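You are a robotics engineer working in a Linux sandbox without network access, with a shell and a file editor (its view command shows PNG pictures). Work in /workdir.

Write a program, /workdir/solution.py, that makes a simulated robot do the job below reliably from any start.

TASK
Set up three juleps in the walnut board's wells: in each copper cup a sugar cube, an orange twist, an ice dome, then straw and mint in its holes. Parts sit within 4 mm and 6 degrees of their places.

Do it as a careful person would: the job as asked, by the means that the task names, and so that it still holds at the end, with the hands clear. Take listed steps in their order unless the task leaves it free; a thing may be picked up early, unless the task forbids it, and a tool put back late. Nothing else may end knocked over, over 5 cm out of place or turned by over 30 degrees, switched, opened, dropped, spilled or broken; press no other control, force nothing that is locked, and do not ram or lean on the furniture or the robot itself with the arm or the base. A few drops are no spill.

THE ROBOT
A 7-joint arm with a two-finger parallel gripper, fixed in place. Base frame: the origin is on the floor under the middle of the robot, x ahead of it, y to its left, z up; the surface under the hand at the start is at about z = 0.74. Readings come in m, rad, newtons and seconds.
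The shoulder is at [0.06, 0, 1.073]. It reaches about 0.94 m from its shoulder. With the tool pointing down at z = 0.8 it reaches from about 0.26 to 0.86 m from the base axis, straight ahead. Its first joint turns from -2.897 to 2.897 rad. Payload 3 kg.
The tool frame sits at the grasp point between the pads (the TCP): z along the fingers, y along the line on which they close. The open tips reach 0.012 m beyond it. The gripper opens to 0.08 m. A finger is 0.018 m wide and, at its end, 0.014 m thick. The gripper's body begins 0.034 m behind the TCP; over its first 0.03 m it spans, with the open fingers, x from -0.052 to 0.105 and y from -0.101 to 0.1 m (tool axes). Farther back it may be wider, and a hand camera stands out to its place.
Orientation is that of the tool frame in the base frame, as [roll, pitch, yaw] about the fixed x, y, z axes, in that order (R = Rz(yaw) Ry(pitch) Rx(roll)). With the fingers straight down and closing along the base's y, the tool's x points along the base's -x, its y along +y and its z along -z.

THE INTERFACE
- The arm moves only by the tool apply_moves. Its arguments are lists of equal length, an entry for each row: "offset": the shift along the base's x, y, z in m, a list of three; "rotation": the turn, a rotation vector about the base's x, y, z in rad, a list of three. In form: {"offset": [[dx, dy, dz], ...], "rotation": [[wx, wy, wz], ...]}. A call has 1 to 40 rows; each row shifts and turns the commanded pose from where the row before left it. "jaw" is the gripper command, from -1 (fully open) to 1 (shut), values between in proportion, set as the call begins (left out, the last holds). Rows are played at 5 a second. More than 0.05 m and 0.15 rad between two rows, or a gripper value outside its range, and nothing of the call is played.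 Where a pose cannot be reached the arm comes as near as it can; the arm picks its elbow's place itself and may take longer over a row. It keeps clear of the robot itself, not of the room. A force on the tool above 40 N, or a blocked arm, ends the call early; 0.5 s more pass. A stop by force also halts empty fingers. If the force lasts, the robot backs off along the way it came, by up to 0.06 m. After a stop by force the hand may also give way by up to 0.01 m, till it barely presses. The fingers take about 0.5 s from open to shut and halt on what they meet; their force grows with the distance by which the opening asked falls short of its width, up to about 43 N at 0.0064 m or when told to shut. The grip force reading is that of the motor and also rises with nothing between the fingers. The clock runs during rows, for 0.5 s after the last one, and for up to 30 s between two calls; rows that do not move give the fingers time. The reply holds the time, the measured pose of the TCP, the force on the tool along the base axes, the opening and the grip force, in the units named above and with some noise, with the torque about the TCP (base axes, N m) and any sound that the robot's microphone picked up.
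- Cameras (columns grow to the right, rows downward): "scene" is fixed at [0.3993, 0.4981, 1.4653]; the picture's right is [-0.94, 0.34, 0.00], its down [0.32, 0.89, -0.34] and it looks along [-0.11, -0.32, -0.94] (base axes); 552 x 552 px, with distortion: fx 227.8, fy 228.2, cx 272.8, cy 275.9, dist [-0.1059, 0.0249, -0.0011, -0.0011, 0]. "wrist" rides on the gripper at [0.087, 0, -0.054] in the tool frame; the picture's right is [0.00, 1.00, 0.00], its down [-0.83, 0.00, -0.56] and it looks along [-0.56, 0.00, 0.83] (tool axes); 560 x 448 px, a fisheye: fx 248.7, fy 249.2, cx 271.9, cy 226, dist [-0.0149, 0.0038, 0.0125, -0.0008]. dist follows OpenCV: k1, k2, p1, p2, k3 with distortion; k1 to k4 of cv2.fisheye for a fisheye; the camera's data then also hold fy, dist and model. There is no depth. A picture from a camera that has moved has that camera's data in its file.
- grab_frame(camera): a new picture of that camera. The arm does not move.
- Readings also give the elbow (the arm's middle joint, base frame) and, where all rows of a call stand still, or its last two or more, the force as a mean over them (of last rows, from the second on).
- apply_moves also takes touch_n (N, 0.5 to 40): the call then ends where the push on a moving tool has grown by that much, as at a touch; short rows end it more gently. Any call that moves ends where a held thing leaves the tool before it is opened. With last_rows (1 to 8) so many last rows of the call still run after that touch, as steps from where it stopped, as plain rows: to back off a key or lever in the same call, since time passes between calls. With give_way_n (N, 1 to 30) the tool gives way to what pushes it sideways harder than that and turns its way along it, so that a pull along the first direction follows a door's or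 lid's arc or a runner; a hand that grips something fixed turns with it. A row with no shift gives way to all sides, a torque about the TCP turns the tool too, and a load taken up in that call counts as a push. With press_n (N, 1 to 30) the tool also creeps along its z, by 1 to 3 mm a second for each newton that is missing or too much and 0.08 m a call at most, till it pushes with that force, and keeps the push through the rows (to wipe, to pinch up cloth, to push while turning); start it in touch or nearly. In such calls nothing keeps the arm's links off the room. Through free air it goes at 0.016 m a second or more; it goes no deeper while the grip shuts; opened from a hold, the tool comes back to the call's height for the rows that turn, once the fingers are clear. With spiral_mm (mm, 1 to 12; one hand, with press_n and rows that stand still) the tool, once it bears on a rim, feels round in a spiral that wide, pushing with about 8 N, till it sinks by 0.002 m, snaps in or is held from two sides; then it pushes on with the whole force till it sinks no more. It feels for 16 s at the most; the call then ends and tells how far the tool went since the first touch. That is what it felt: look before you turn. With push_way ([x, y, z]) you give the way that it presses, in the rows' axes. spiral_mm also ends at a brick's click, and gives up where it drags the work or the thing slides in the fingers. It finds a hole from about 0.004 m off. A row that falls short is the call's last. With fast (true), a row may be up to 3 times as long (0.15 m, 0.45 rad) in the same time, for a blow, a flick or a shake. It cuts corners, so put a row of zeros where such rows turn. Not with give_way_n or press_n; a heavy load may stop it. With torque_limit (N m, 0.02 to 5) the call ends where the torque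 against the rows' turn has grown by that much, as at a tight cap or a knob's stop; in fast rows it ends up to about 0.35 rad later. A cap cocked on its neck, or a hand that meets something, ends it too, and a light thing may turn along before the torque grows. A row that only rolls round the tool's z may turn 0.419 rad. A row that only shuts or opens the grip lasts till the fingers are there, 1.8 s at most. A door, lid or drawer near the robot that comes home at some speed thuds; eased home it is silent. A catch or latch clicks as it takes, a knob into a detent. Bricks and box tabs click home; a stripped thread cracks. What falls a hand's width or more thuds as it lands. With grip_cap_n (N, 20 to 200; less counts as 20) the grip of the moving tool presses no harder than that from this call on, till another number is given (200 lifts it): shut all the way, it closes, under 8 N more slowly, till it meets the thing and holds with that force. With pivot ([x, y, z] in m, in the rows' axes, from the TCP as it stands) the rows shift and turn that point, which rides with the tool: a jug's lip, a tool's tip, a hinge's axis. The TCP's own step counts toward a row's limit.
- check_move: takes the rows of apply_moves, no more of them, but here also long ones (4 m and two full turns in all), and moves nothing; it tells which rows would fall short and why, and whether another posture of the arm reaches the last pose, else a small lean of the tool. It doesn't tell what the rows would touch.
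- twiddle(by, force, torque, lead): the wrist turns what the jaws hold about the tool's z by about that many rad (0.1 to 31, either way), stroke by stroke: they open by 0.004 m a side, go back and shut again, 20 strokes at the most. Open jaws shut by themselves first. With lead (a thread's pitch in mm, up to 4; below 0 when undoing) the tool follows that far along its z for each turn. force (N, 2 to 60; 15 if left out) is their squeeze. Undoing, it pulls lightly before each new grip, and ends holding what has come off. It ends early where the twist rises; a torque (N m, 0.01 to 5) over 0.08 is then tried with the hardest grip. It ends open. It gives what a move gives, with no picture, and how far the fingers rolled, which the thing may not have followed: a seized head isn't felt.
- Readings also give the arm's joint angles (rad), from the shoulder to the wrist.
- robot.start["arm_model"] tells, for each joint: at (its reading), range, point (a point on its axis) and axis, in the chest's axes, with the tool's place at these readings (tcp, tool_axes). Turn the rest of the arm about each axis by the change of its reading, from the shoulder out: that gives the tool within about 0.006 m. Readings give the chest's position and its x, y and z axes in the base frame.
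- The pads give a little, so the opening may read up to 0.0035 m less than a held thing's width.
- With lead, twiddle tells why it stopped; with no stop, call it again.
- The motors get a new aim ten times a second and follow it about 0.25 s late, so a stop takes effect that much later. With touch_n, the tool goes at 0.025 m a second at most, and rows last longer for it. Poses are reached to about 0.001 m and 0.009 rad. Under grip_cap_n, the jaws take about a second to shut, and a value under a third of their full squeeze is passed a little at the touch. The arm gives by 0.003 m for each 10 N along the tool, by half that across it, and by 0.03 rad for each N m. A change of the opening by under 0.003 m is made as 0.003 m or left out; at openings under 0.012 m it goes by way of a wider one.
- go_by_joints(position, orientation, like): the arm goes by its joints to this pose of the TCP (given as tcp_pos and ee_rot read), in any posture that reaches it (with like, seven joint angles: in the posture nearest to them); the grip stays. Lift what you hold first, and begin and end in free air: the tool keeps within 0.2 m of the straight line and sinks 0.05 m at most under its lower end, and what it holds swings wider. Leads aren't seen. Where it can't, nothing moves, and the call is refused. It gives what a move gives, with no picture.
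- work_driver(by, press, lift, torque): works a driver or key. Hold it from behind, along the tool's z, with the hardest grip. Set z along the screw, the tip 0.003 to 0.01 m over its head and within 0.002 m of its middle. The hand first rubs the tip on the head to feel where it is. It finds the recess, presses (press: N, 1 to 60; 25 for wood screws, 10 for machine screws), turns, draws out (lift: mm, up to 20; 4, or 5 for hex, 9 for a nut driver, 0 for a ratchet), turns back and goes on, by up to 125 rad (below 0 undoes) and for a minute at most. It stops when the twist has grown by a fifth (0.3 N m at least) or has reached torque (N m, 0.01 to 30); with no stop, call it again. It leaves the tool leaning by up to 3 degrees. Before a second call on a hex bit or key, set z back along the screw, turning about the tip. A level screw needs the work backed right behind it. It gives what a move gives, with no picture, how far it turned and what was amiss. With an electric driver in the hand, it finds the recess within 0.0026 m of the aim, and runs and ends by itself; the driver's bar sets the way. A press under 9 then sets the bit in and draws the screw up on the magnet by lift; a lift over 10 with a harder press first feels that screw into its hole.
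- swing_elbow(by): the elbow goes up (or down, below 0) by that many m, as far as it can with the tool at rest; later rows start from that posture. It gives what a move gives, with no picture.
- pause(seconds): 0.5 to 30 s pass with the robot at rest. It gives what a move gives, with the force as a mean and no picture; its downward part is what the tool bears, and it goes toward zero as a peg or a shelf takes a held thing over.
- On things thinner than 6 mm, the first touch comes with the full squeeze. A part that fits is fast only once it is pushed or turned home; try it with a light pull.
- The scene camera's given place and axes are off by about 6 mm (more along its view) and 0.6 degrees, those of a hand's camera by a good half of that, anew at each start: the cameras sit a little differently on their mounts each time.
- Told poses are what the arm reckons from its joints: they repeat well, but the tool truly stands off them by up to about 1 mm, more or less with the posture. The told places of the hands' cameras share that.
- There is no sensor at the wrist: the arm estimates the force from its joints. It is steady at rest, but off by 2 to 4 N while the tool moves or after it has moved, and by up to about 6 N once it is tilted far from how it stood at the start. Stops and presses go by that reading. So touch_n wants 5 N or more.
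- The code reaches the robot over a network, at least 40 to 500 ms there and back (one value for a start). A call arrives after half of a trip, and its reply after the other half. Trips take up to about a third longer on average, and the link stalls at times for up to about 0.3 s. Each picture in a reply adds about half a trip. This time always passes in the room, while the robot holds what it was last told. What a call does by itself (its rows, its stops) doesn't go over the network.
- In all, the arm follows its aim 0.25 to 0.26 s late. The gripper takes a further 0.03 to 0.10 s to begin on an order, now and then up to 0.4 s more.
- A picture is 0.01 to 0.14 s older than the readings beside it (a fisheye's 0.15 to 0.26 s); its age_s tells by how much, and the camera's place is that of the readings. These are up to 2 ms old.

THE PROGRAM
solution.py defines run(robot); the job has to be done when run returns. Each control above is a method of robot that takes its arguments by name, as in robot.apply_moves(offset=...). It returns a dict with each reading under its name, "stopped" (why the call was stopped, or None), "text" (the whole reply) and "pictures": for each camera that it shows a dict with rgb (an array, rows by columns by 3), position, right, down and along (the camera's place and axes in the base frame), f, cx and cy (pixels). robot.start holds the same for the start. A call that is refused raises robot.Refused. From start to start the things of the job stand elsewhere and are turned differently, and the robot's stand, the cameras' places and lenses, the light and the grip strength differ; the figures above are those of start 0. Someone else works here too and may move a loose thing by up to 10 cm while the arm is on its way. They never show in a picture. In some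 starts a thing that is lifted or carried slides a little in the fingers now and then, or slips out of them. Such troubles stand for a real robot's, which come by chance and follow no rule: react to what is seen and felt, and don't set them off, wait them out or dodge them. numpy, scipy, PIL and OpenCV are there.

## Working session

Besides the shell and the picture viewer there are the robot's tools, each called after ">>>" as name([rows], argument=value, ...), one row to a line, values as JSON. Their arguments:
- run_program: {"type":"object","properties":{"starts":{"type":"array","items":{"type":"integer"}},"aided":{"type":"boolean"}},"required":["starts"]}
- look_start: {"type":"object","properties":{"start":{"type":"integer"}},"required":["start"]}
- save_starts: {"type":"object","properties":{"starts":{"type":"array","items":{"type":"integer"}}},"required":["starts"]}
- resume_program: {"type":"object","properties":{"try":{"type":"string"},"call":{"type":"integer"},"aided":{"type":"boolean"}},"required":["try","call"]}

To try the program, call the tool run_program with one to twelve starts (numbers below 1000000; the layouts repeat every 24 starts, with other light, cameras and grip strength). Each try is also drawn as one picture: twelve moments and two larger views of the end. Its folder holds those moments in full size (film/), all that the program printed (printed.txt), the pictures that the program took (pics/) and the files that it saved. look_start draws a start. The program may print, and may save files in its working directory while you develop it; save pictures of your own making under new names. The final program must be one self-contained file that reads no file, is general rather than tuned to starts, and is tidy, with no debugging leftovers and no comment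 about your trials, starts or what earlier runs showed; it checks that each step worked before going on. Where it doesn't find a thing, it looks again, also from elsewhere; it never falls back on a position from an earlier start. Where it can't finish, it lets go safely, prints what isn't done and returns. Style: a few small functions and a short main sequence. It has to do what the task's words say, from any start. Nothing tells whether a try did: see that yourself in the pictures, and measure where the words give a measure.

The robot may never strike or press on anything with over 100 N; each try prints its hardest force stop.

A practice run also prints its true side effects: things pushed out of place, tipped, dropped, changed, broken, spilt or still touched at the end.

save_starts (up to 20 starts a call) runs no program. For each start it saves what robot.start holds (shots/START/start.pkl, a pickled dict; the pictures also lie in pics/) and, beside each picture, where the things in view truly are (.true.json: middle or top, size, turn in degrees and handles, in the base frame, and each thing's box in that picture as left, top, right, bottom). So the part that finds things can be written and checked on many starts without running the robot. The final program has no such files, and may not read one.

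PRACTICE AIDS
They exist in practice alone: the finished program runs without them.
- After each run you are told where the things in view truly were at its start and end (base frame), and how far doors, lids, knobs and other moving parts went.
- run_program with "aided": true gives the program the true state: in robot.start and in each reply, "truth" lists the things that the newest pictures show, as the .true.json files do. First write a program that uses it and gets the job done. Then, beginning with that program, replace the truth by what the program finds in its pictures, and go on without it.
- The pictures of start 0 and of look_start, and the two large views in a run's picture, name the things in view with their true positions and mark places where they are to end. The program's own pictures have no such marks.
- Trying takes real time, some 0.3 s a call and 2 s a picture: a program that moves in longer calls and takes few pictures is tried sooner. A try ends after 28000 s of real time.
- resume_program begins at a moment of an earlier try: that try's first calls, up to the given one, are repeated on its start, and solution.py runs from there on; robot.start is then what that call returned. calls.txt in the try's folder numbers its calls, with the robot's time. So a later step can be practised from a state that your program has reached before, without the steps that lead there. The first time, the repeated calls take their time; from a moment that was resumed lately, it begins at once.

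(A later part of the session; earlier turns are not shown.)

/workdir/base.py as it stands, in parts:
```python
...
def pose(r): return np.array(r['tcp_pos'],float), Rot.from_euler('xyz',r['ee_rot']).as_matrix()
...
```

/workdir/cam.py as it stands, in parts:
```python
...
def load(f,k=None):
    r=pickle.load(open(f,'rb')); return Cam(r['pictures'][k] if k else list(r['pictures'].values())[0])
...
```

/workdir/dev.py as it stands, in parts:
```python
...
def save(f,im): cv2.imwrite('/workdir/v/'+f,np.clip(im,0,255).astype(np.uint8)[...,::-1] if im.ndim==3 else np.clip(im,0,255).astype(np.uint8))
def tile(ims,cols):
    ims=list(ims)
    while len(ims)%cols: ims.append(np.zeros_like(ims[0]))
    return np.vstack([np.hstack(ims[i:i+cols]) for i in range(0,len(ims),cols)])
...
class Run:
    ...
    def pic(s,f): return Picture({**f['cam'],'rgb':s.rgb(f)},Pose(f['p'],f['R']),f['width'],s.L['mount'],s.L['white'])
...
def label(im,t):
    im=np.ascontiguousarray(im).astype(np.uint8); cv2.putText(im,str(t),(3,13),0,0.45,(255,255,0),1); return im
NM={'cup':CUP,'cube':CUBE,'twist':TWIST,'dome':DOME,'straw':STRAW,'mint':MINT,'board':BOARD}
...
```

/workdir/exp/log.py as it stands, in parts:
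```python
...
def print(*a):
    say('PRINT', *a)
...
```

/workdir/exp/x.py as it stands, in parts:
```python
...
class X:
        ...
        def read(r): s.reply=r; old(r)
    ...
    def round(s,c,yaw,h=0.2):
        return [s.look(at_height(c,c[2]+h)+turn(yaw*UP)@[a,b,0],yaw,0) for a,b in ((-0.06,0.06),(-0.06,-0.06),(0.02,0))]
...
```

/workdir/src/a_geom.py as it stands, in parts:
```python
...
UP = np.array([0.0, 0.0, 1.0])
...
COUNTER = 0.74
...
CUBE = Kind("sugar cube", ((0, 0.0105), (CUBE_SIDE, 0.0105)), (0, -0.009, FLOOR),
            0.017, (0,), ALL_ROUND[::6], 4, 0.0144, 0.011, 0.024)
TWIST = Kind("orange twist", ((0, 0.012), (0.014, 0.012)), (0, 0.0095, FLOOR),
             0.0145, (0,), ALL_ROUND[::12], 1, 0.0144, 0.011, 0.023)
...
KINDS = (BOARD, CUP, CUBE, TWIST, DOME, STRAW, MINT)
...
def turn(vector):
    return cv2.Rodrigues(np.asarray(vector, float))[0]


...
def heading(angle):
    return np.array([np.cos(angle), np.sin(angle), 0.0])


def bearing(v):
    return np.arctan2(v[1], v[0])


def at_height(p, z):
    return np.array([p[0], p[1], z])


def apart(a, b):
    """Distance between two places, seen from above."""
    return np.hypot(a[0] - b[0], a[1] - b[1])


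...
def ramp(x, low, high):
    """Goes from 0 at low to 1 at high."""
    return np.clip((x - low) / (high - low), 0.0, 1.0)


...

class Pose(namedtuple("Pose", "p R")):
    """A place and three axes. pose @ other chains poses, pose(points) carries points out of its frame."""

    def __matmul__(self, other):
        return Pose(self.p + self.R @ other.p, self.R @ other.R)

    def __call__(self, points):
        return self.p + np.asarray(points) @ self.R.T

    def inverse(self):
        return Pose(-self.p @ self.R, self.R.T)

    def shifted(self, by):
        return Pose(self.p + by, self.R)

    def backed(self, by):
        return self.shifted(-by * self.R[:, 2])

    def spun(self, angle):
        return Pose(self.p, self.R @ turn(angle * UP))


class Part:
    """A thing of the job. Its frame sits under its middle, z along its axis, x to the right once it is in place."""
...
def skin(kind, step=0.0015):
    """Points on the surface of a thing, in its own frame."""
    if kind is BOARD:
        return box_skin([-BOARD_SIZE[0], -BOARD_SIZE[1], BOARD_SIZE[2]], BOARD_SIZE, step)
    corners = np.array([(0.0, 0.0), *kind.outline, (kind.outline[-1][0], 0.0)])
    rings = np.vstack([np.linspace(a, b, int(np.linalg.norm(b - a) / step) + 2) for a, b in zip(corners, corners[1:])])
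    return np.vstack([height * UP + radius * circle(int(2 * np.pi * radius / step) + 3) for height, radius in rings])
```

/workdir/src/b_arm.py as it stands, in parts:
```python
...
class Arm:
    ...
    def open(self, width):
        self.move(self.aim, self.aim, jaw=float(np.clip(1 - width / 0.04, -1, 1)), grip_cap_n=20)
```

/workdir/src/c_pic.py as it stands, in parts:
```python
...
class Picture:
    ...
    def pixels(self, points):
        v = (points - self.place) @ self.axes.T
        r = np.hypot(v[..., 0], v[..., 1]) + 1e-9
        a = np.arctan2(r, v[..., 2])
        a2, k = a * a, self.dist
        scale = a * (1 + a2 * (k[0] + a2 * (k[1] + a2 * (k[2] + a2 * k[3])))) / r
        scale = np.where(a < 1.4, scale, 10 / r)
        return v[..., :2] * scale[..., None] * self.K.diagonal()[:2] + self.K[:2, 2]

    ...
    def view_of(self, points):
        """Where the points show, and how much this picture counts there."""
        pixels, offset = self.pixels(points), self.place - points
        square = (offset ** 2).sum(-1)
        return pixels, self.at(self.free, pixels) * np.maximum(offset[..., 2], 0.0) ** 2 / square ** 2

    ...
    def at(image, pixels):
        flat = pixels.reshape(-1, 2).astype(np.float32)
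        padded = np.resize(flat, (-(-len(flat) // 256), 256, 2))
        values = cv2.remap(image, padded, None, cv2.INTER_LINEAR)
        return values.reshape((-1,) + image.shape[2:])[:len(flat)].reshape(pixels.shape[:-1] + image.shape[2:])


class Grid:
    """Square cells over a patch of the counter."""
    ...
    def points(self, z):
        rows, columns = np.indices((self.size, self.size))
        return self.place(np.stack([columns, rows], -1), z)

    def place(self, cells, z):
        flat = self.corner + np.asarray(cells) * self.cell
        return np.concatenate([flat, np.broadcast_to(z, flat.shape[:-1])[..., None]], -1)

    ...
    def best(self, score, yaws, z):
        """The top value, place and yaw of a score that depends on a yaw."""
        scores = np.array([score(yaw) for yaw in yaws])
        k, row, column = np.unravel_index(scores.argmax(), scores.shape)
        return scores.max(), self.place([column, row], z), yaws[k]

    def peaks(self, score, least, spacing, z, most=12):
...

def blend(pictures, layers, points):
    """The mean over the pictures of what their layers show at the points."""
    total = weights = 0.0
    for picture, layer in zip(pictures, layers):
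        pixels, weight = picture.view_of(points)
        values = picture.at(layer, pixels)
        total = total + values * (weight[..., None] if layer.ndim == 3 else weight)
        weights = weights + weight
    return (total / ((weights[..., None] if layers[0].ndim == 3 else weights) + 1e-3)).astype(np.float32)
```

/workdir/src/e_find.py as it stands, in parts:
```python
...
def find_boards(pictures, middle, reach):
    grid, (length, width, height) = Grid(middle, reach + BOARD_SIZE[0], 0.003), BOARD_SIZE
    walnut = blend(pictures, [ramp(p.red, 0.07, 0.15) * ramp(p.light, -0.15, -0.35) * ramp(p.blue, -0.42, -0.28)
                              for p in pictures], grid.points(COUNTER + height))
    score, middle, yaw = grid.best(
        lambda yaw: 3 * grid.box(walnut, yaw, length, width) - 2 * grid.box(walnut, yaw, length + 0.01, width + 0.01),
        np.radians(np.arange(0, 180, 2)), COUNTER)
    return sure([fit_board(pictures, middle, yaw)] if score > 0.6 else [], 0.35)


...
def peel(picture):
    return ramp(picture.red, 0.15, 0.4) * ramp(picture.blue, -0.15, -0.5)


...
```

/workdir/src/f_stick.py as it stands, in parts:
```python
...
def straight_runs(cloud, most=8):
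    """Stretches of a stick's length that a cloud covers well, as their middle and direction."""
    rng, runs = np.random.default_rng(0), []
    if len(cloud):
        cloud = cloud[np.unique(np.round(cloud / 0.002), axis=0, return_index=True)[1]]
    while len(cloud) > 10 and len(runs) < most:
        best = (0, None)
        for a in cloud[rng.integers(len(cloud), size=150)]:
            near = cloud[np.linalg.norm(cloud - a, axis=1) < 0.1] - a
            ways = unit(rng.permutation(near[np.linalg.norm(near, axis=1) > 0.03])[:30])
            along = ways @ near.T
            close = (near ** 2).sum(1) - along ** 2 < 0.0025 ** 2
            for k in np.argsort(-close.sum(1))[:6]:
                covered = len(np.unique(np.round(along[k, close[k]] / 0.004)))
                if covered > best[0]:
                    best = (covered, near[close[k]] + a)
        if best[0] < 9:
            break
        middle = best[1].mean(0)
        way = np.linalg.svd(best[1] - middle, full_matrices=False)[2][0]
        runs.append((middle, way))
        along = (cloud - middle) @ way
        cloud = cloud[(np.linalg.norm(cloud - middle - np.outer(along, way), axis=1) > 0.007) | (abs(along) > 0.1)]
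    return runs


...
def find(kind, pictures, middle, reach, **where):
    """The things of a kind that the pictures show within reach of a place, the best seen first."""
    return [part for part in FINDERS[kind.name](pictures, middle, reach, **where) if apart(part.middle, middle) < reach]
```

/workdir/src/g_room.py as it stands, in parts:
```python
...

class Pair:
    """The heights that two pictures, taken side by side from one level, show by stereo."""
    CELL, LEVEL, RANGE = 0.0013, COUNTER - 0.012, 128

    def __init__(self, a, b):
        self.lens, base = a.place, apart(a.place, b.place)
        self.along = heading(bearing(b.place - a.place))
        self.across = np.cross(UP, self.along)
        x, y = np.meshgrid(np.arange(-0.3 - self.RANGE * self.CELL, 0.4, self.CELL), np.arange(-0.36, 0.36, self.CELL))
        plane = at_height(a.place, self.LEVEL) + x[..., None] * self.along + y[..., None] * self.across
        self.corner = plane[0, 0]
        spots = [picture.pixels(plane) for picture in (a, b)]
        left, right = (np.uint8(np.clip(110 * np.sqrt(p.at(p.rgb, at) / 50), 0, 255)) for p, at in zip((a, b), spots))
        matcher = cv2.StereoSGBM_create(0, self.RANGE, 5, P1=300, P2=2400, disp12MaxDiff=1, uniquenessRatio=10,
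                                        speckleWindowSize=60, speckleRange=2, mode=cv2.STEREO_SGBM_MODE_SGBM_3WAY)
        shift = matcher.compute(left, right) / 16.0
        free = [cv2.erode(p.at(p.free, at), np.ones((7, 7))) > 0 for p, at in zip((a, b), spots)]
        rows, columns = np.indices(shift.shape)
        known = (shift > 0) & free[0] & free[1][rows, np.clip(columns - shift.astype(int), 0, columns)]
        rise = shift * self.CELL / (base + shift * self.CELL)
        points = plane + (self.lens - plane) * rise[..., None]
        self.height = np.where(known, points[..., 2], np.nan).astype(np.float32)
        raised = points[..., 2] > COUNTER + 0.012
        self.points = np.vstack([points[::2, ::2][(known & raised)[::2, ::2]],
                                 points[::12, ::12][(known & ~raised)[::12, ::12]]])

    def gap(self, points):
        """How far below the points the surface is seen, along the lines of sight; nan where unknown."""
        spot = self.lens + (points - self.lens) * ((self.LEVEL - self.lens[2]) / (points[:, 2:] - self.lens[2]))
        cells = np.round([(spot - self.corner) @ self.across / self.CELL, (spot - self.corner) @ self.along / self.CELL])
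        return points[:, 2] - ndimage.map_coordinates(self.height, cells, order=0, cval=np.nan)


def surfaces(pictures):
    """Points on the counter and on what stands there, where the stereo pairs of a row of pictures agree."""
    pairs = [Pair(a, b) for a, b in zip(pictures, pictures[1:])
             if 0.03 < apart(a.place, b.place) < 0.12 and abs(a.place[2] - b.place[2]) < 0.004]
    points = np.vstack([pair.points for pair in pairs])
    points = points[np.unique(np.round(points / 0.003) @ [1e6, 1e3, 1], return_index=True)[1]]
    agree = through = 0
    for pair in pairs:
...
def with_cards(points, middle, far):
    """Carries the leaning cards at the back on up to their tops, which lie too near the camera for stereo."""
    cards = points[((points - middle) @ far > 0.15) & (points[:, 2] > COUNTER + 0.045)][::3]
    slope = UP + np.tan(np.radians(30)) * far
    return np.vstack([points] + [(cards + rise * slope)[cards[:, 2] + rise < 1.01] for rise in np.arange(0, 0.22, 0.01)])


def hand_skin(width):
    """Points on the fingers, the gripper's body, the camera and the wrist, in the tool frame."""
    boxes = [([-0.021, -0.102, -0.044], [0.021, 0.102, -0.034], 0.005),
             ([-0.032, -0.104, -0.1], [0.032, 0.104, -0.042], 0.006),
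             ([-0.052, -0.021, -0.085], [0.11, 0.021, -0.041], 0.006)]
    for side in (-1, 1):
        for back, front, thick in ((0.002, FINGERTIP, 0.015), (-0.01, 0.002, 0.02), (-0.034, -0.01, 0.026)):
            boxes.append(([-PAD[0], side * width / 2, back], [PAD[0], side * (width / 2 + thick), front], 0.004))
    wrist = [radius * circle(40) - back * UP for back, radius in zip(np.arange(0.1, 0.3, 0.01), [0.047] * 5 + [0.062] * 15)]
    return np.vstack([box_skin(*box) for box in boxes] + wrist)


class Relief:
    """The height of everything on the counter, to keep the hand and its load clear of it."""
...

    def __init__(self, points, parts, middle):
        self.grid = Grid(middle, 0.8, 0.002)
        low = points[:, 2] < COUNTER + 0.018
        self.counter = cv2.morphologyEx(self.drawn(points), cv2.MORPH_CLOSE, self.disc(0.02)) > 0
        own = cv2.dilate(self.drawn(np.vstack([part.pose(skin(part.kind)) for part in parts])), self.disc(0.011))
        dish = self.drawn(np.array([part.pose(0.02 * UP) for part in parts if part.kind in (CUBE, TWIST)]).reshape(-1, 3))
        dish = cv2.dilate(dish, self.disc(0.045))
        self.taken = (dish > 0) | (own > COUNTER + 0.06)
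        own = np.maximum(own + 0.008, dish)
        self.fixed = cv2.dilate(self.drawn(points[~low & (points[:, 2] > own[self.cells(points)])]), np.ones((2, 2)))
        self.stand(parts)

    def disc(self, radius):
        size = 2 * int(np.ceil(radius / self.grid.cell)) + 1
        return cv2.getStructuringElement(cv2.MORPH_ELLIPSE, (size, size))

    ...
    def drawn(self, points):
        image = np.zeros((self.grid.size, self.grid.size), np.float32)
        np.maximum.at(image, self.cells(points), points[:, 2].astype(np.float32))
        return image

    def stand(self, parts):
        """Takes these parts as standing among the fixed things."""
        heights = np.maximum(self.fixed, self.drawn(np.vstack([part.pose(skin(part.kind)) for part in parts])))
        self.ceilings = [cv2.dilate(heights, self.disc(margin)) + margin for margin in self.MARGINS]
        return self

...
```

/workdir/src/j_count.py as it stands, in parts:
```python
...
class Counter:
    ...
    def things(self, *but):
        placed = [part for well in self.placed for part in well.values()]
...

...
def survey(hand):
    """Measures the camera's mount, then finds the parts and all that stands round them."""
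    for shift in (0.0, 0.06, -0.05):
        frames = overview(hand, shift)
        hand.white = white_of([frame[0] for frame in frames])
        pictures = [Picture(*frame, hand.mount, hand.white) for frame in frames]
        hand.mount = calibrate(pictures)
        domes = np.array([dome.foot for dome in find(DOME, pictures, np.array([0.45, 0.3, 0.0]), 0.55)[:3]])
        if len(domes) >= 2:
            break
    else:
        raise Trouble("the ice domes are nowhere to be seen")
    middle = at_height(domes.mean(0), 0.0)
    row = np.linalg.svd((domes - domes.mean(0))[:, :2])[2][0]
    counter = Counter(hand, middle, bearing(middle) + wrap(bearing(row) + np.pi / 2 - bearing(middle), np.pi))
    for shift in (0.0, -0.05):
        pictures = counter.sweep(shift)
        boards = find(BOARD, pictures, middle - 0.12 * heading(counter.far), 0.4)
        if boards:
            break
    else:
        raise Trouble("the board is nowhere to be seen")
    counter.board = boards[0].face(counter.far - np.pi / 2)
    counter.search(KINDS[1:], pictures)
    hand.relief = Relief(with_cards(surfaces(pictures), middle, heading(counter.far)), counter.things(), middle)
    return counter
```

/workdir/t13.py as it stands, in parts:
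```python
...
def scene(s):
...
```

```bash
cd /workdir && cat > ed.py <<'E'
def sub(f,a,b,n=1):
    f='/workdir/src/'+f if '/' not in f else f
    s=open(f).read(); assert a in s,(f,a); open(f,'w').write(s.replace(a,b,n))
def cut(f,a,b,new=''):
    f='/workdir/src/'+f if '/' not in f else f
    s=open(f).read(); i=s.index(a); j=s.index(b,i+1) if b else len(s); open(f,'w').write(s[:i]+new+s[j:])
E
python - <<'E'
from ed import *
sub('c_pic.py','''        v = (points - self.place) @ self.axes.T
''','''        v = (np.asarray(points, np.float32) - np.float32(self.place)) @ np.float32(self.axes.T)
''')
sub('c_pic.py','a2, k = a * a, self.dist','a2, k = a * a, np.float32(self.dist)')
sub('c_pic.py','* self.K.diagonal()[:2] + self.K[:2, 2]','* np.float32(self.K.diagonal()[:2]) + np.float32(self.K[:2, 2])')
sub('c_pic.py','pixels, offset = self.pixels(points), self.place - points','pixels, offset = self.pixels(points), np.float32(self.place) - np.asarray(points, np.float32)')
sub('c_pic.py','return self.place(np.stack([columns, rows], -1), z)','return np.float32(self.place(np.stack([columns, rows], -1), z))')
sub('c_pic.py','''        scores = np.array([score(yaw) for yaw in yaws])
        k, row, column = np.unravel_index(scores.argmax(), scores.shape)
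        return scores.max(), self.place([column, row], z), yaws[k]
''','''        (_, top, _, cell), yaw = max(((cv2.minMaxLoc(score(yaw)), yaw) for yaw in yaws), key=lambda found: found[0][1])
        return top, self.place(cell, z), yaw
''')
cut('c_pic.py','def blend(','\0' if 0 else None,'''def blend(pictures, layers, points):
    """The mean over the pictures of what their layers show at the points."""
    total = weights = 0.0
    for picture, layer in zip(pictures, layers):
        pixels, weight = picture.view_of(points)
        weight = weight[..., None] if layer.ndim == 3 else weight
        total, weights = total + picture.at(layer, pixels) * weight, weights + weight
    return np.float32(total / (weights + 1e-3))
''')
s=open('src/e_find.py').read()
s=s.replace('''[ramp(p.red, 0.07, 0.15) * ramp(p.light, -0.15, -0.35) * ramp(p.blue, -0.42, -0.28)
                              for p in pictures]''','''(ramp(p.red, 0.07, 0.15) * ramp(p.light, -0.15, -0.35) * ramp(p.blue, -0.42, -0.28)
                              for p in pictures)''')
import re
s=re.sub(r'blend\(pictures, \[(.*?) for p in pictures\]',r'blend(pictures, (\1 for p in pictures)',s)
s=s.replace('(peel(p) for p in pictures)','map(peel, pictures)').replace('(shade(p) for p in pictures)','map(shade, pictures)')
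open('src/e_find.py','w').write(s)
cut('g_room.py','class Pair:','def hand_skin','''class Pair:
    """The heights that two pictures, taken side by side from one level, show by stereo."""
    CELL, LEVEL, RANGE = 0.0013, COUNTER - 0.012, 128

    def __init__(self, a, b):
        self.lens, base = a.place, apart(a.place, b.place)
        along = heading(bearing(b.place - a.place))
        self.axes = self.CELL * np.array([np.cross(UP, along), along])
        self.corner = at_height(a.place, self.LEVEL) - np.array([277, 231 + self.RANGE]) @ self.axes
        rows, columns = np.indices((554, 540 + self.RANGE), np.int16)
        plane = np.dstack([rows, columns]) @ np.float32(self.axes) + np.float32(self.corner)
        spots = [picture.pixels(plane) for picture in (a, b)]
        lift = np.uint8(np.clip(110 * np.sqrt(np.arange(256) / 50), 0, 255))
        left, right = (lift[picture.at(picture.rgb, at)] for picture, at in zip((a, b), spots))
        matcher = cv2.StereoSGBM_create(0, self.RANGE, 5, P1=300, P2=2400, disp12MaxDiff=1, uniquenessRatio=10,
                                        speckleWindowSize=60, speckleRange=2, mode=cv2.STEREO_SGBM_MODE_SGBM_3WAY)
        shift = np.float32(matcher.compute(left, right)) / 16
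        free = [cv2.erode(p.at(p.free, at), np.ones((7, 7))) > 0 for p, at in zip((a, b), spots)]
        known = (shift > 0) & free[0] & free[1][rows, np.clip(columns - np.int16(shift), 0, columns)]
        points = plane + (np.float32(self.lens) - plane) * (shift / (float(base / self.CELL) + shift))[..., None]
        self.rise = np.float16(np.where(known, points[..., 2] - COUNTER, np.nan))
        raised = points[..., 2] > COUNTER + 0.012
        self.points = thinned(np.vstack([points[::2, ::2][(known & raised)[::2, ::2]],
                                         points[::12, ::12][(known & ~raised)[::12, ::12]]]), 0.003)

    def gap(self, points):
        """How far below the points the surface is seen, along the lines of sight; nan where unknown."""
        spot = self.lens + (points - self.lens) * ((self.LEVEL - self.lens[2]) / (points[:, 2:] - self.lens[2]))
        cells = np.round(self.axes @ (spot - self.corner).T / self.CELL ** 2)
        return points[:, 2] - COUNTER - ndimage.map_coordinates(np.float32(self.rise), cells, order=0, cval=np.nan)


def surfaces(pictures):
    """Points on the counter and on what stands there, where the stereo pairs of a row of pictures agree."""
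    pairs = [Pair(a, b) for a, b in zip(pictures, pictures[1:])
             if 0.03 < apart(a.place, b.place) < 0.12 and abs(a.place[2] - b.place[2]) < 0.004]
    kept = []
    for points in np.array_split(thinned(np.vstack([pair.points for pair in pairs]), 0.003), 8):
        gaps = np.array([pair.gap(points) for pair in pairs])
        agree, through = (np.abs(gaps) < 0.005).sum(0), (gaps > 0.012).sum(0)
        kept.append(points[(agree >= 3) & (agree > 0.8 * through)])
    return np.vstack(kept)


''')
sub('a_geom.py','''class Pose(''','''def thinned(points, cell):
    """One point from each small cube of space."""
    return points[np.unique(np.round(points / cell) @ [1e8, 1e4, 1.0], return_index=True)[1]]


class Pose(''')
sub('f_stick.py','''    rng, runs = np.random.default_rng(0), []
    if len(cloud):
        cloud = cloud[np.unique(np.round(cloud / 0.002), axis=0, return_index=True)[1]]
''','''    rng, runs, cloud = np.random.default_rng(0), [], thinned(cloud, 0.002)
''')
E
cat >> t26.py <<'E'
np.save('/tmp/pts74.npy',pts)
for p in parts: print(p.kind.name,p.middle*1e3,'%.2f'%p.quality,end=' | ')
E
python t26.py
```

```text
load 102 103 0.5
7 143 136 0.7
cal 255 174 2.4
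domes 255 181 3.1
31 261 260 3.9
board 261 261 5.2
copper cup 261 261 5.9
sugar cube 293 289 9.0
orange twist 293 289 11.5
ice dome 294 252 13.4
straw 294 294 17.1
mint stalk 294 294 19.8
surf 294 295 23.9
96494
walnut board [280.1  476.85 740.  ] 0.72 | copper cup [432.77 812.18 786.76] 0.81 | copper cup [101.53 602.74 787.1 ] 0.81 | copper cup [281.45 756.67 786.71] 0.77 | sugar cube [520.48 431.96 750.75] 0.99 | sugar cube [483.9  402.49 750.77] 0.98 | sugar cube [557.22 461.49 750.83] 0.98 | orange twist [512.39 367.03 751.  ] 0.73 | orange twist [585.74 425.95 751.  ] 0.72 | orange twist [549.09 396.33 751.  ] 0.71 | ice dome [495.65 569.66 783.48] 0.95 | ice dome [419.8  614.29 783.48] 0.94 | ice dome [344.   658.97 783.46] 0.94 | straw [629.69 576.03 808.25] 0.92 | straw [659.71 536.15 808.25] 0.86 | straw [689.72 496.21 808.25] 0.83 | mint stalk [535.51 280.1  753.46] 0.90 | mint stalk [582.   644.25 749.21] 0.86 | mint stalk [496.76 716.51 748.67] 0.83 | 
```

```bash
cd /workdir && python - <<'E'
from ed import *
cut('g_room.py','    def __init__(self, points, parts, middle):','    def disc(','''    def __init__(self, points, parts, middle, far):
        self.grid = Grid(middle, 0.8, 0.002)
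        self.counter = cv2.morphologyEx(self.drawn(points), cv2.MORPH_CLOSE, self.disc(0.02)) > 0
        own = cv2.dilate(self.drawn(np.vstack([part.pose(skin(part.kind)) for part in parts])), self.disc(0.011))
        dish = self.drawn(np.array([part.pose(0.025 * UP) for part in parts if part.kind in (CUBE, TWIST)]).reshape(-1, 3))
        dish = cv2.dilate(dish, self.disc(0.05))
        self.taken = (dish > 0) | (own > COUNTER + 0.06)
        points = points[points[:, 2] > np.maximum(np.maximum(own + 0.015, dish), COUNTER + 0.018)[self.cells(points)]]
        area = self.patch_area(points)
        cards = points[((points - middle) @ far > 0.15) & (points[:, 2] > COUNTER + 0.045) & (area > 0.002)][::3]
        self.fixed = self.drawn(points[area > 0.00012])
        for rise in np.arange(0, 0.22, 0.005):  # the tops of the leaning cards lie too near the camera for stereo
            higher = cards + rise * (UP + np.tan(np.radians(30)) * far)
            self.fixed = np.maximum(self.fixed, self.drawn(higher[higher[:, 2] < 1.01]))
        self.fixed = cv2.dilate(self.fixed, np.ones((2, 2)))
        self.stand(parts)

    def patch_area(self, points):
        """The area of the connected patch that each point belongs to. Tiny patches are noise."""
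        patches = cv2.morphologyEx(np.uint8(self.drawn(points) > 0), cv2.MORPH_CLOSE, np.ones((3, 3)))
        labels = cv2.connectedComponents(patches)[1]
        return np.bincount(labels.ravel())[labels[self.cells(points)]] * self.grid.cell ** 2

''')
sub('j_count.py','Relief(with_cards(surfaces(pictures), middle, heading(counter.far)), counter.things(), middle)','Relief(surfaces(pictures), counter.things(), middle, heading(counter.far))')
E
ls data | tr '\n' ' '; cat > t27.py <<'E'
from t13 import *
ims=[]
for s in map(int,sys.argv[1:]):
    d,parts=scene(s); o,n=d['o'],d['n']
    rel=Relief(d['points'],parts,o,heading(n))
    g=Grid([0,0],0.45,0.002); pts=o+(g.points(0)-[0,0,0])@turn((n-np.pi/2)*UP).T-0.08*heading(n)
    c=rel.cells(pts); im=np.dstack([rel.fixed[c],rel.ceilings[0][c],rel.ceilings[0][c]])
    ims.append(label(np.clip((im[70:-50]-0.70)/0.2*255,0,255)[::-1],s))
save('a.png',tile(ims,4))
E
python t27.py 0 1 2 3 4 5 6 7 8 9 10 11 12 13 14 15
```

```text
mounts.pkl s0.pkl s1.pkl s10.pkl s11.pkl s12.pkl s13.pkl s14.pkl s15.pkl s16.pkl s17.pkl s18.pkl s19.pkl s2.pkl s20.pkl s21.pkl s22.pkl s23.pkl s3.pkl s4.pkl s5.pkl s51.pkl s57.pkl s6.pkl s64.pkl s7.pkl s70.pkl s8.pkl s9.pkl scene51.pkl scene57.pkl scene64.pkl scene70.pkl Traceback (most recent call last):
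  File "/workdir/t27.py", line 4, in <module>
    d,parts=scene(s); o,n=d['o'],d['n']
            ~~~~~^^^
  File "/workdir/t13.py", line 7, in scene
    P,d0=loadset(s); o,n=d0['o'],d0['n']; mid=o-0.1*heading(n)-0.03*heading(n+np.pi/2)
                         ~~^^^^^
KeyError: 'o'
```

View /workdir/v/a.png

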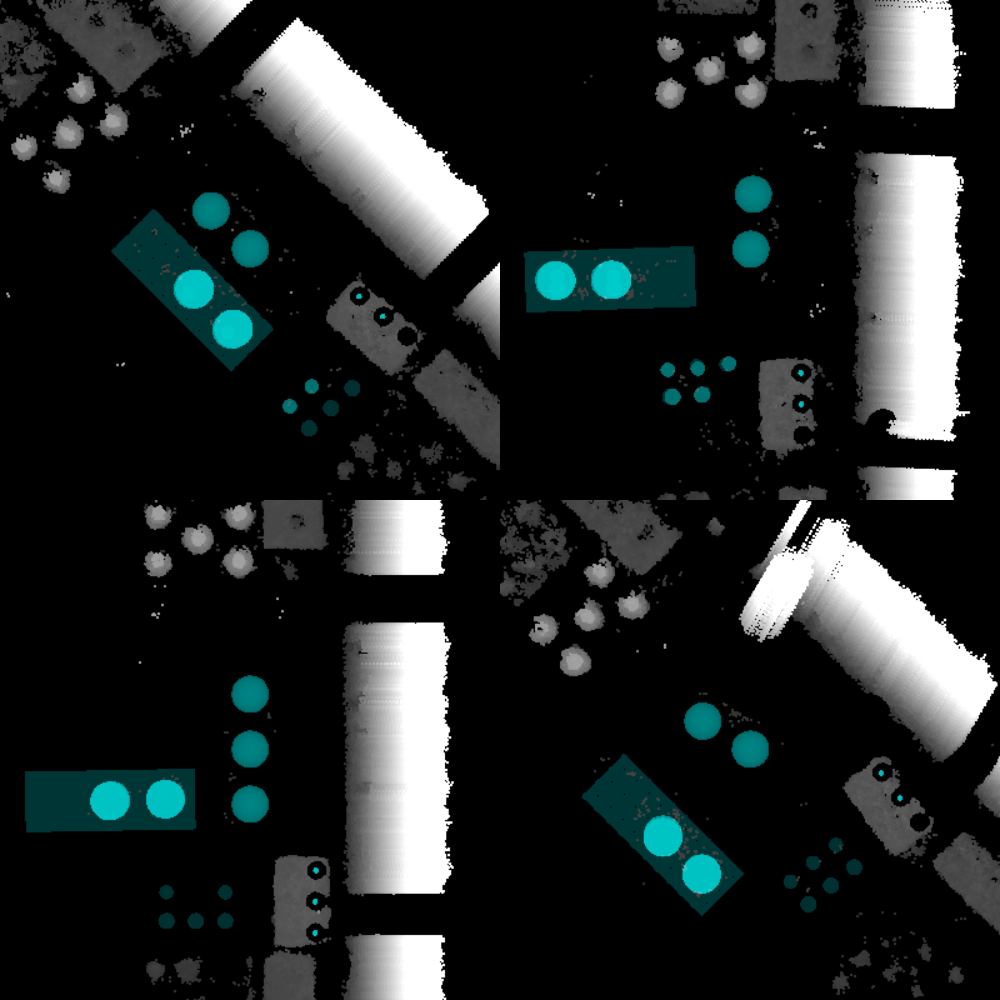

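```bash
cd /workdir && cat >> dev.py <<'E'
import os
def scene(s):
    f=f'/workdir/data/scene{s}.pkl'
    if os.path.exists(f): d=pickle.load(open(f,'rb'))
    else:
        r=Run(sorted(os.path.basename(os.path.dirname(x)) for x in glob.glob(f'/workdir/runs/*_start{s}/log.pkl'))[-1])
        P=[r.pic(f) for f in r.F if not f['step']][-31:]; o,n=r.L['middle'],r.L['far']; mid=o-0.1*heading(n)-0.03*heading(n+np.pi/2)
        parts=[(k.name,f.pose.p,f.pose.R) for k in KINDS for f in find(k,P,mid,0.45)[:3]]
        d=dict(o=o,n=n,parts=parts,points=surfaces(P),start=r.L['start']); pickle.dump(d,open(f,'wb'))
    parts=[]
    for name,p,R in d['parts']:
        q=Part([k for k in KINDS if k.name==name][0],p); q.pose=Pose(p,R); parts.append(q)
    return d,parts
E
sed -i 's/from t13 import/from dev import/' t27.py; python t27.py 51 57 64 70 72 73 74 78 79 81 82
```

```text
(no output)
```

View /workdir/v/a.png

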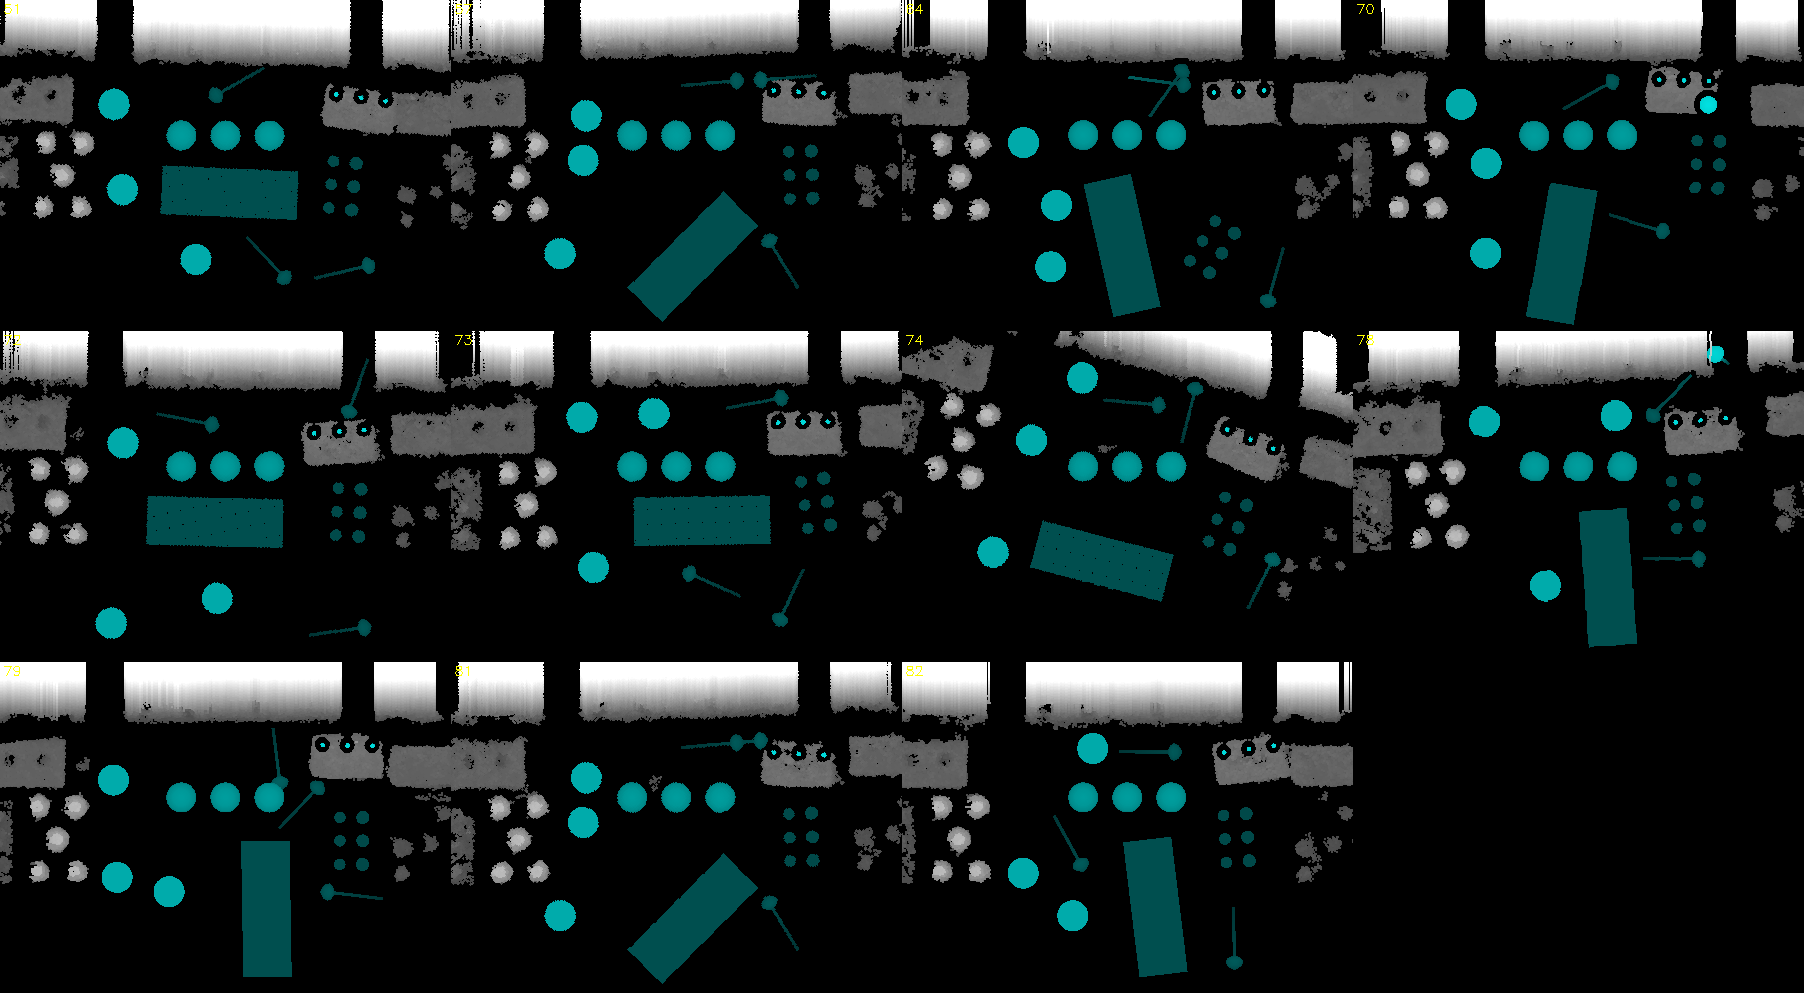

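```bash
cd /workdir && cat > t28.py <<'E'
from dev import *
for s in (72,73,74,78,79,81,82):
    r=Run(f'039_start{s}'); C=r.L['calls']
    for a,b in zip(r.F,r.F[1:]):
        if a['load'] or b['load'] or not b['step'] : continue
        for t in a['truth']:
            if not any(n in t['name'] for n in NM): continue
            same=[u for u in b['truth'] if u['name']==t['name']]
            new=[u for u in same if not any(v['name']==t['name'] and apart(v['centre'],u['centre'])<0.004 for f in r.F if f['call']<=a['call'] for v in f['truth'])]
            if new and not any(apart(u['centre'],t['centre'])<0.004 for u in same):
                u=min(new,key=lambda u:apart(u['centre'],t['centre']))
                if apart(u['centre'],t['centre'])<0.13: print(s,a['call'],a['tag'],'->',b['call'],b['tag'],b['step'],t['name'],t['centre'],u['centre'],t['yaw'],u['yaw'],u['tilt'],'tcp dist %.3f %.3f'%(np.linalg.norm(a['p']-t['centre']),np.linalg.norm(b['p']-t['centre'])))
E
python t28.py | cut -c1-230
```

```text
72 2044 recover -> 2049 recover ('straw', 0) black paper straw [0.307, 0.559, 0.956] [0.337, 0.528, 0.912] -82.0 -80.0 50 tcp dist 0.028 0.105
72 2460 lay_out/fetch/take -> 2465 lay_out/fetch/look_closely ('mint stalk', 0) black paper straw [0.337, 0.528, 0.912] [0.283, 0.465, 0.756] -80.0 -84.0 102 tcp dist 0.221 0.157
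78 556 fetch/take -> 561 fetch/take/grip ('sugar cube', 1) white sugar cube [0.622, 0.05, 0.751] [0.626, 0.051, 0.752] -72.0 -72.0 0 tcp dist 0.052 0.012
78 968 fetch/take -> 973 fetch/take/grip ('orange twist', 2) orange twist [0.532, -0.002, 0.751] [0.536, -0.002, 0.751] -92.0 -90.0 0 tcp dist 0.048 0.009
78 1103 fetch/take -> 1108 fetch/take/grip ('orange twist', 1) orange twist [0.579, 0.001, 0.751] [0.584, 0.002, 0.751] -86.0 -87.0 0 tcp dist 0.049 0.011
78 1409 fetch/take -> 1414 fetch/take/grip ('ice dome', 0) crushed ice dome [0.661, 0.234, 0.784] [0.665, 0.233, 0.784] -93.0 -93.0 0 tcp dist 0.058 0.018
78 1466 recover -> 1471 recover ('straw', 2) black paper straw [0.338, 0.179, 0.95] [0.213, 0.213, 0.003] 38.0 83.0 90 tcp dist 0.057 0.103
78 1491 fetch/take -> 1571 fetch/look_closely ('straw', 2) black paper straw [0.741, 0.036, 0.808] [0.744, 0.032, 0.808] -89.0 -117.0 0 tcp dist 0.092 0.143
78 1749 fetch/take -> 1754 fetch/look_closely ('mint stalk', 2) orange twist [0.625, 0.004, 0.751] [0.629, 0.006, 0.751] -80.0 -80.0 0 tcp dist 0.164 0.167
79 646 fetch/look_closely -> 650 fetch/take ('orange twist', 0) orange twist [0.639, -0.09, 0.751] [0.633, -0.06, 0.751] -84.0 -84.0 0 tcp dist 0.134 0.047
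79 650 fetch/take -> 655 fetch/look_closely ('orange twist', 0) orange twist [0.592, -0.09, 0.751] [0.585, -0.093, 0.751] -90.0 -71.0 0 tcp dist 0.067 0.145
79 650 fetch/take -> 655 fetch/look_closely ('orange twist', 0) orange twist [0.633, -0.06, 0.751] [0.637, -0.06, 0.751] -84.0 -84.0 0 tcp dist 0.056 0.129
79 2739 fetch/look_closely -> 2743 fetch/take ('mint stalk', 0) crushed ice dome [0.368, 0.101, 0.837] [0.363, 0.098, 0.838] -175.0 -173.0 3 tcp dist 0.169 0.170
79 2739 fetch/look_closely -> 2743 fetch/take ('mint stalk', 0) black paper straw [0.355, 0.1, 0.881] [0.347, 0.094, 0.882] 59.0 61.0 6 tcp dist 0.163 0.194
79 2739 fetch/look_closely -> 2743 fetch/take ('mint stalk', 0) mint stalk [0.377, 0.105, 0.881] [0.37, 0.101, 0.881] -30.0 -27.0 8 tcp dist 0.147 0.182
81 133 fetch/take/grip -> 136 recover ('copper cup', 2) copper julep cup [0.239, 0.719, 0.788] [0.18, 0.725, 0.768] -47.0 -92.0 87 tcp dist 0.037 0.087
81 166 fetch/take/grip -> 169 recover ('copper cup', 2) copper julep cup [0.072, 0.625, 0.788] [0.084, 0.574, 0.768] -43.0 9.0 87 tcp dist 0.034 0.084
81 190 fetch/look_closely -> 194 fetch/take ('copper cup', 2) copper julep cup [0.308, 0.775, 0.787] [0.391, 0.781, 0.787] -59.0 -59.0 0 tcp dist 0.167 0.075
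82 124 fetch/look_closely -> 128 fetch/take ('copper cup', 2) copper julep cup [0.777, 0.204, 0.787] [0.789, 0.302, 0.787] 91.0 93.0 0 tcp dist 0.196 0.072
82 165 fetch/take -> 170 fetch/take/grip ('copper cup', 2) copper julep cup [0.789, 0.302, 0.787] [0.792, 0.305, 0.788] 93.0 91.0 2 tcp dist 0.073 0.034
82 185 recover -> 190 recover ('copper cup', 2) copper julep cup [0.374, 0.07, 0.81] [0.371, 0.061, 0.804] -38.0 -36.0 12 tcp dist 0.031 0.193
82 210 fetch/take -> 217 fetch/look_closely ('copper cup', 2) copper julep cup [0.371, 0.061, 0.804] [0.37, 0.067, 0.799] -36.0 -41.0 0 tcp dist 0.071 0.156
82 328 recover -> 333 recover ('copper cup', 1) copper julep cup [0.46, 0.079, 0.81] [0.41, 0.079, 0.788] -174.0 -86.0 87 tcp dist 0.032 0.189
82 383 recover -> 388 recover ('copper cup', 1) copper julep cup [0.464, 0.081, 0.856] [0.532, 0.059, 0.789] -158.0 -119.0 88 tcp dist 0.016 0.149
```

```bash
cd /workdir && python - <<'E'
from dev import *
np.set_printoptions(precision=4)
r=Run('039_start78'); C=r.L['calls']
for lo,hi in ((552,564),(965,974),(1405,1415)):
  for i in range(lo,hi):
    c=C[i]
    if c['name']!='grab_frame': print(i+1,c['tag'],c['time_s'],c['tcp_pos'],np.round(c['ee_rot'],3),c['contact_force'],c['grip_width'],np.round(c['joint angles'],2))
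    else:
        f=[f for f in r.F if f['call']==i+1][0]; print('     ',min((t for t in f['truth']),key=lambda t:np.linalg.norm(t['centre']-f['p']))['centre'])
E
```

```text
553 fetch/take 715.0 [0.6577, -0.0445, 0.8559] [ 3.14  -0.152  1.894] [-0.3, 1.0, 1.2] 0.0244 [-0.07  0.48 -0.03  1.98  0.23  0.76  0.98]
554 fetch/take 717.5 [0.6273, 0.0484, 0.8024] [3.136 0.    1.888] [1.2, 1.4, 0.7] 0.0244 [ 0.16  0.51 -0.07  2.14  0.08  0.49  1.28]
555 fetch/take/frame 719.0 [0.6269, 0.0481, 0.8023] [3.138 0.    1.888] [1.0, 1.3, 0.7] 0.0244 [ 0.16  0.51 -0.07  2.14  0.08  0.49  1.28]
      [0.622, 0.05, 0.751]
557 fetch/take 721.9 [0.6269, 0.0475, 0.762] [3.138 0.    1.888] [0.9, 0.6, 1.2] 0.0244 [ 0.15  0.61 -0.06  2.11  0.09  0.42  1.27]
558 fetch/take/grip 723.4 [0.6267, 0.0477, 0.762] [3.138 0.    1.888] [0.7, 0.7, 1.3] 0.0145 [ 0.16  0.61 -0.06  2.11  0.09  0.42  1.27]
559 fetch/take/grip 724.4 [0.6267, 0.0477, 0.762] [3.138 0.    1.888] [0.8, 0.7, 1.3] 0.0145 [ 0.16  0.61 -0.06  2.11  0.09  0.42  1.27]
560 fetch/take/grip/frame 725.6 [0.6267, 0.0477, 0.762] [3.138 0.    1.888] [0.8, 0.6, 1.3] 0.0145 [ 0.16  0.61 -0.06  2.11  0.09  0.42  1.27]
      [0.626, 0.051, 0.752]
562 fetch 727.6 [0.6268, 0.0477, 0.8116] [3.138 0.    1.888] [1.2, 0.4, -1.4] 0.0145 [ 0.17  0.49 -0.08  2.14  0.08  0.51  1.28]
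563 fetch/frame 728.9 [0.6269, 0.0478, 0.8114] [3.138 0.    1.888] [1.2, 0.3, -1.3] 0.0145 [ 0.17  0.49 -0.08  2.14  0.08  0.51  1.28]
      [0.626, 0.051, 0.801]
966 fetch/take 1242.7 [0.5367, -0.006, 0.7986] [3.141 0.    1.566] [1.3, -0.5, 1.3] 0.0226 [ 0.1   0.35 -0.09  2.46  0.1   0.34  1.49]
967 fetch/take/frame 1244.0 [0.5362, -0.0053, 0.7987] [ 3.141 -0.003  1.566] [2.0, 0.3, 1.2] 0.0226 [ 0.09  0.35 -0.09  2.46  0.1   0.33  1.49]
      [0.532, -0.002, 0.751]
969 fetch/take 1246.9 [0.5362, -0.0053, 0.7588] [ 3.141 -0.003  1.566] [0.6, 0.2, 1.5] 0.0226 [ 0.07  0.47 -0.06  2.43  0.13  0.25  1.47]
970 fetch/take/grip 1248.3 [0.536, -0.0053, 0.7588] [ 3.141 -0.003  1.566] [0.5, 0.3, 1.7] 0.0148 [ 0.07  0.47 -0.06  2.43  0.13  0.25  1.47]
971 fetch/take/grip 1249.3 [0.536, -0.0053, 0.7588] [ 3.141 -0.003  1.566] [0.6, 0.0, 1.7] 0.0148 [ 0.07  0.47 -0.06  2.43  0.13  0.25  1.47]
972 fetch/take/grip/frame 1250.6 [0.536, -0.0053, 0.7588] [ 3.141 -0.003  1.566] [0.5, 0.1, 1.8] 0.0148 [ 0.07  0.47 -0.06  2.43  0.13  0.25  1.47]
      [0.536, -0.002, 0.751]
974 fetch 1252.5 [0.5355, -0.0054, 0.8086] [-3.14  -0.003  1.568] [-0.5, 0.7, -0.4] 0.0148 [ 0.11  0.32 -0.1   2.47  0.1   0.36  1.49]
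1406 fetch/take 1832.8 [0.6944, 0.3221, 0.919] [ 3.14  -0.152 -1.888] [0.8, -0.4, 1.6] 0.0679 [ 0.02  0.86  0.69  1.33 -0.63  1.28 -0.46]
1407 fetch/take 1835.3 [0.665, 0.2295, 0.8419] [ 3.141  0.    -1.883] [0.9, 1.1, 0.9] 0.0679 [-0.27  0.76  0.7   1.8  -0.65  0.83 -0.5 ]
1408 fetch/take/frame 1836.5 [0.6647, 0.2294, 0.8417] [ 3.141  0.    -1.883] [0.9, 0.9, 0.4] 0.0679 [-0.27  0.76  0.7   1.8  -0.65  0.83 -0.5 ]
      [0.661, 0.234, 0.784]
1410 fetch/take 1839.4 [0.6643, 0.2301, 0.8016] [ 3.141  0.    -1.883] [1.3, -0.5, 2.0] 0.0679 [-0.25  0.84  0.67  1.78 -0.71  0.78 -0.47]
1411 fetch/take/grip 1841.8 [0.6641, 0.23, 0.8016] [ 3.141  0.    -1.883] [1.2, -0.2, 2.2] 0.056 [-0.25  0.84  0.67  1.78 -0.71  0.78 -0.47]
1412 fetch/take/grip 1842.8 [0.6641, 0.23, 0.8016] [ 3.141  0.    -1.883] [1.2, -0.3, 2.2] 0.056 [-0.25  0.84  0.67  1.78 -0.71  0.78 -0.47]
1413 fetch/take/grip/frame 1844.0 [0.6641, 0.23, 0.8016] [ 3.141  0.    -1.883] [1.2, -0.4, 2.1] 0.056 [-0.25  0.84  0.67  1.78 -0.71  0.78 -0.47]
      [0.665, 0.233, 0.784]
1415 fetch 1845.9 [0.6647, 0.2294, 0.8515] [ 3.14   0.    -1.883] [0.4, 0.8, -1.0] 0.056 [-0.29  0.74  0.72  1.8  -0.64  0.85 -0.51]
```

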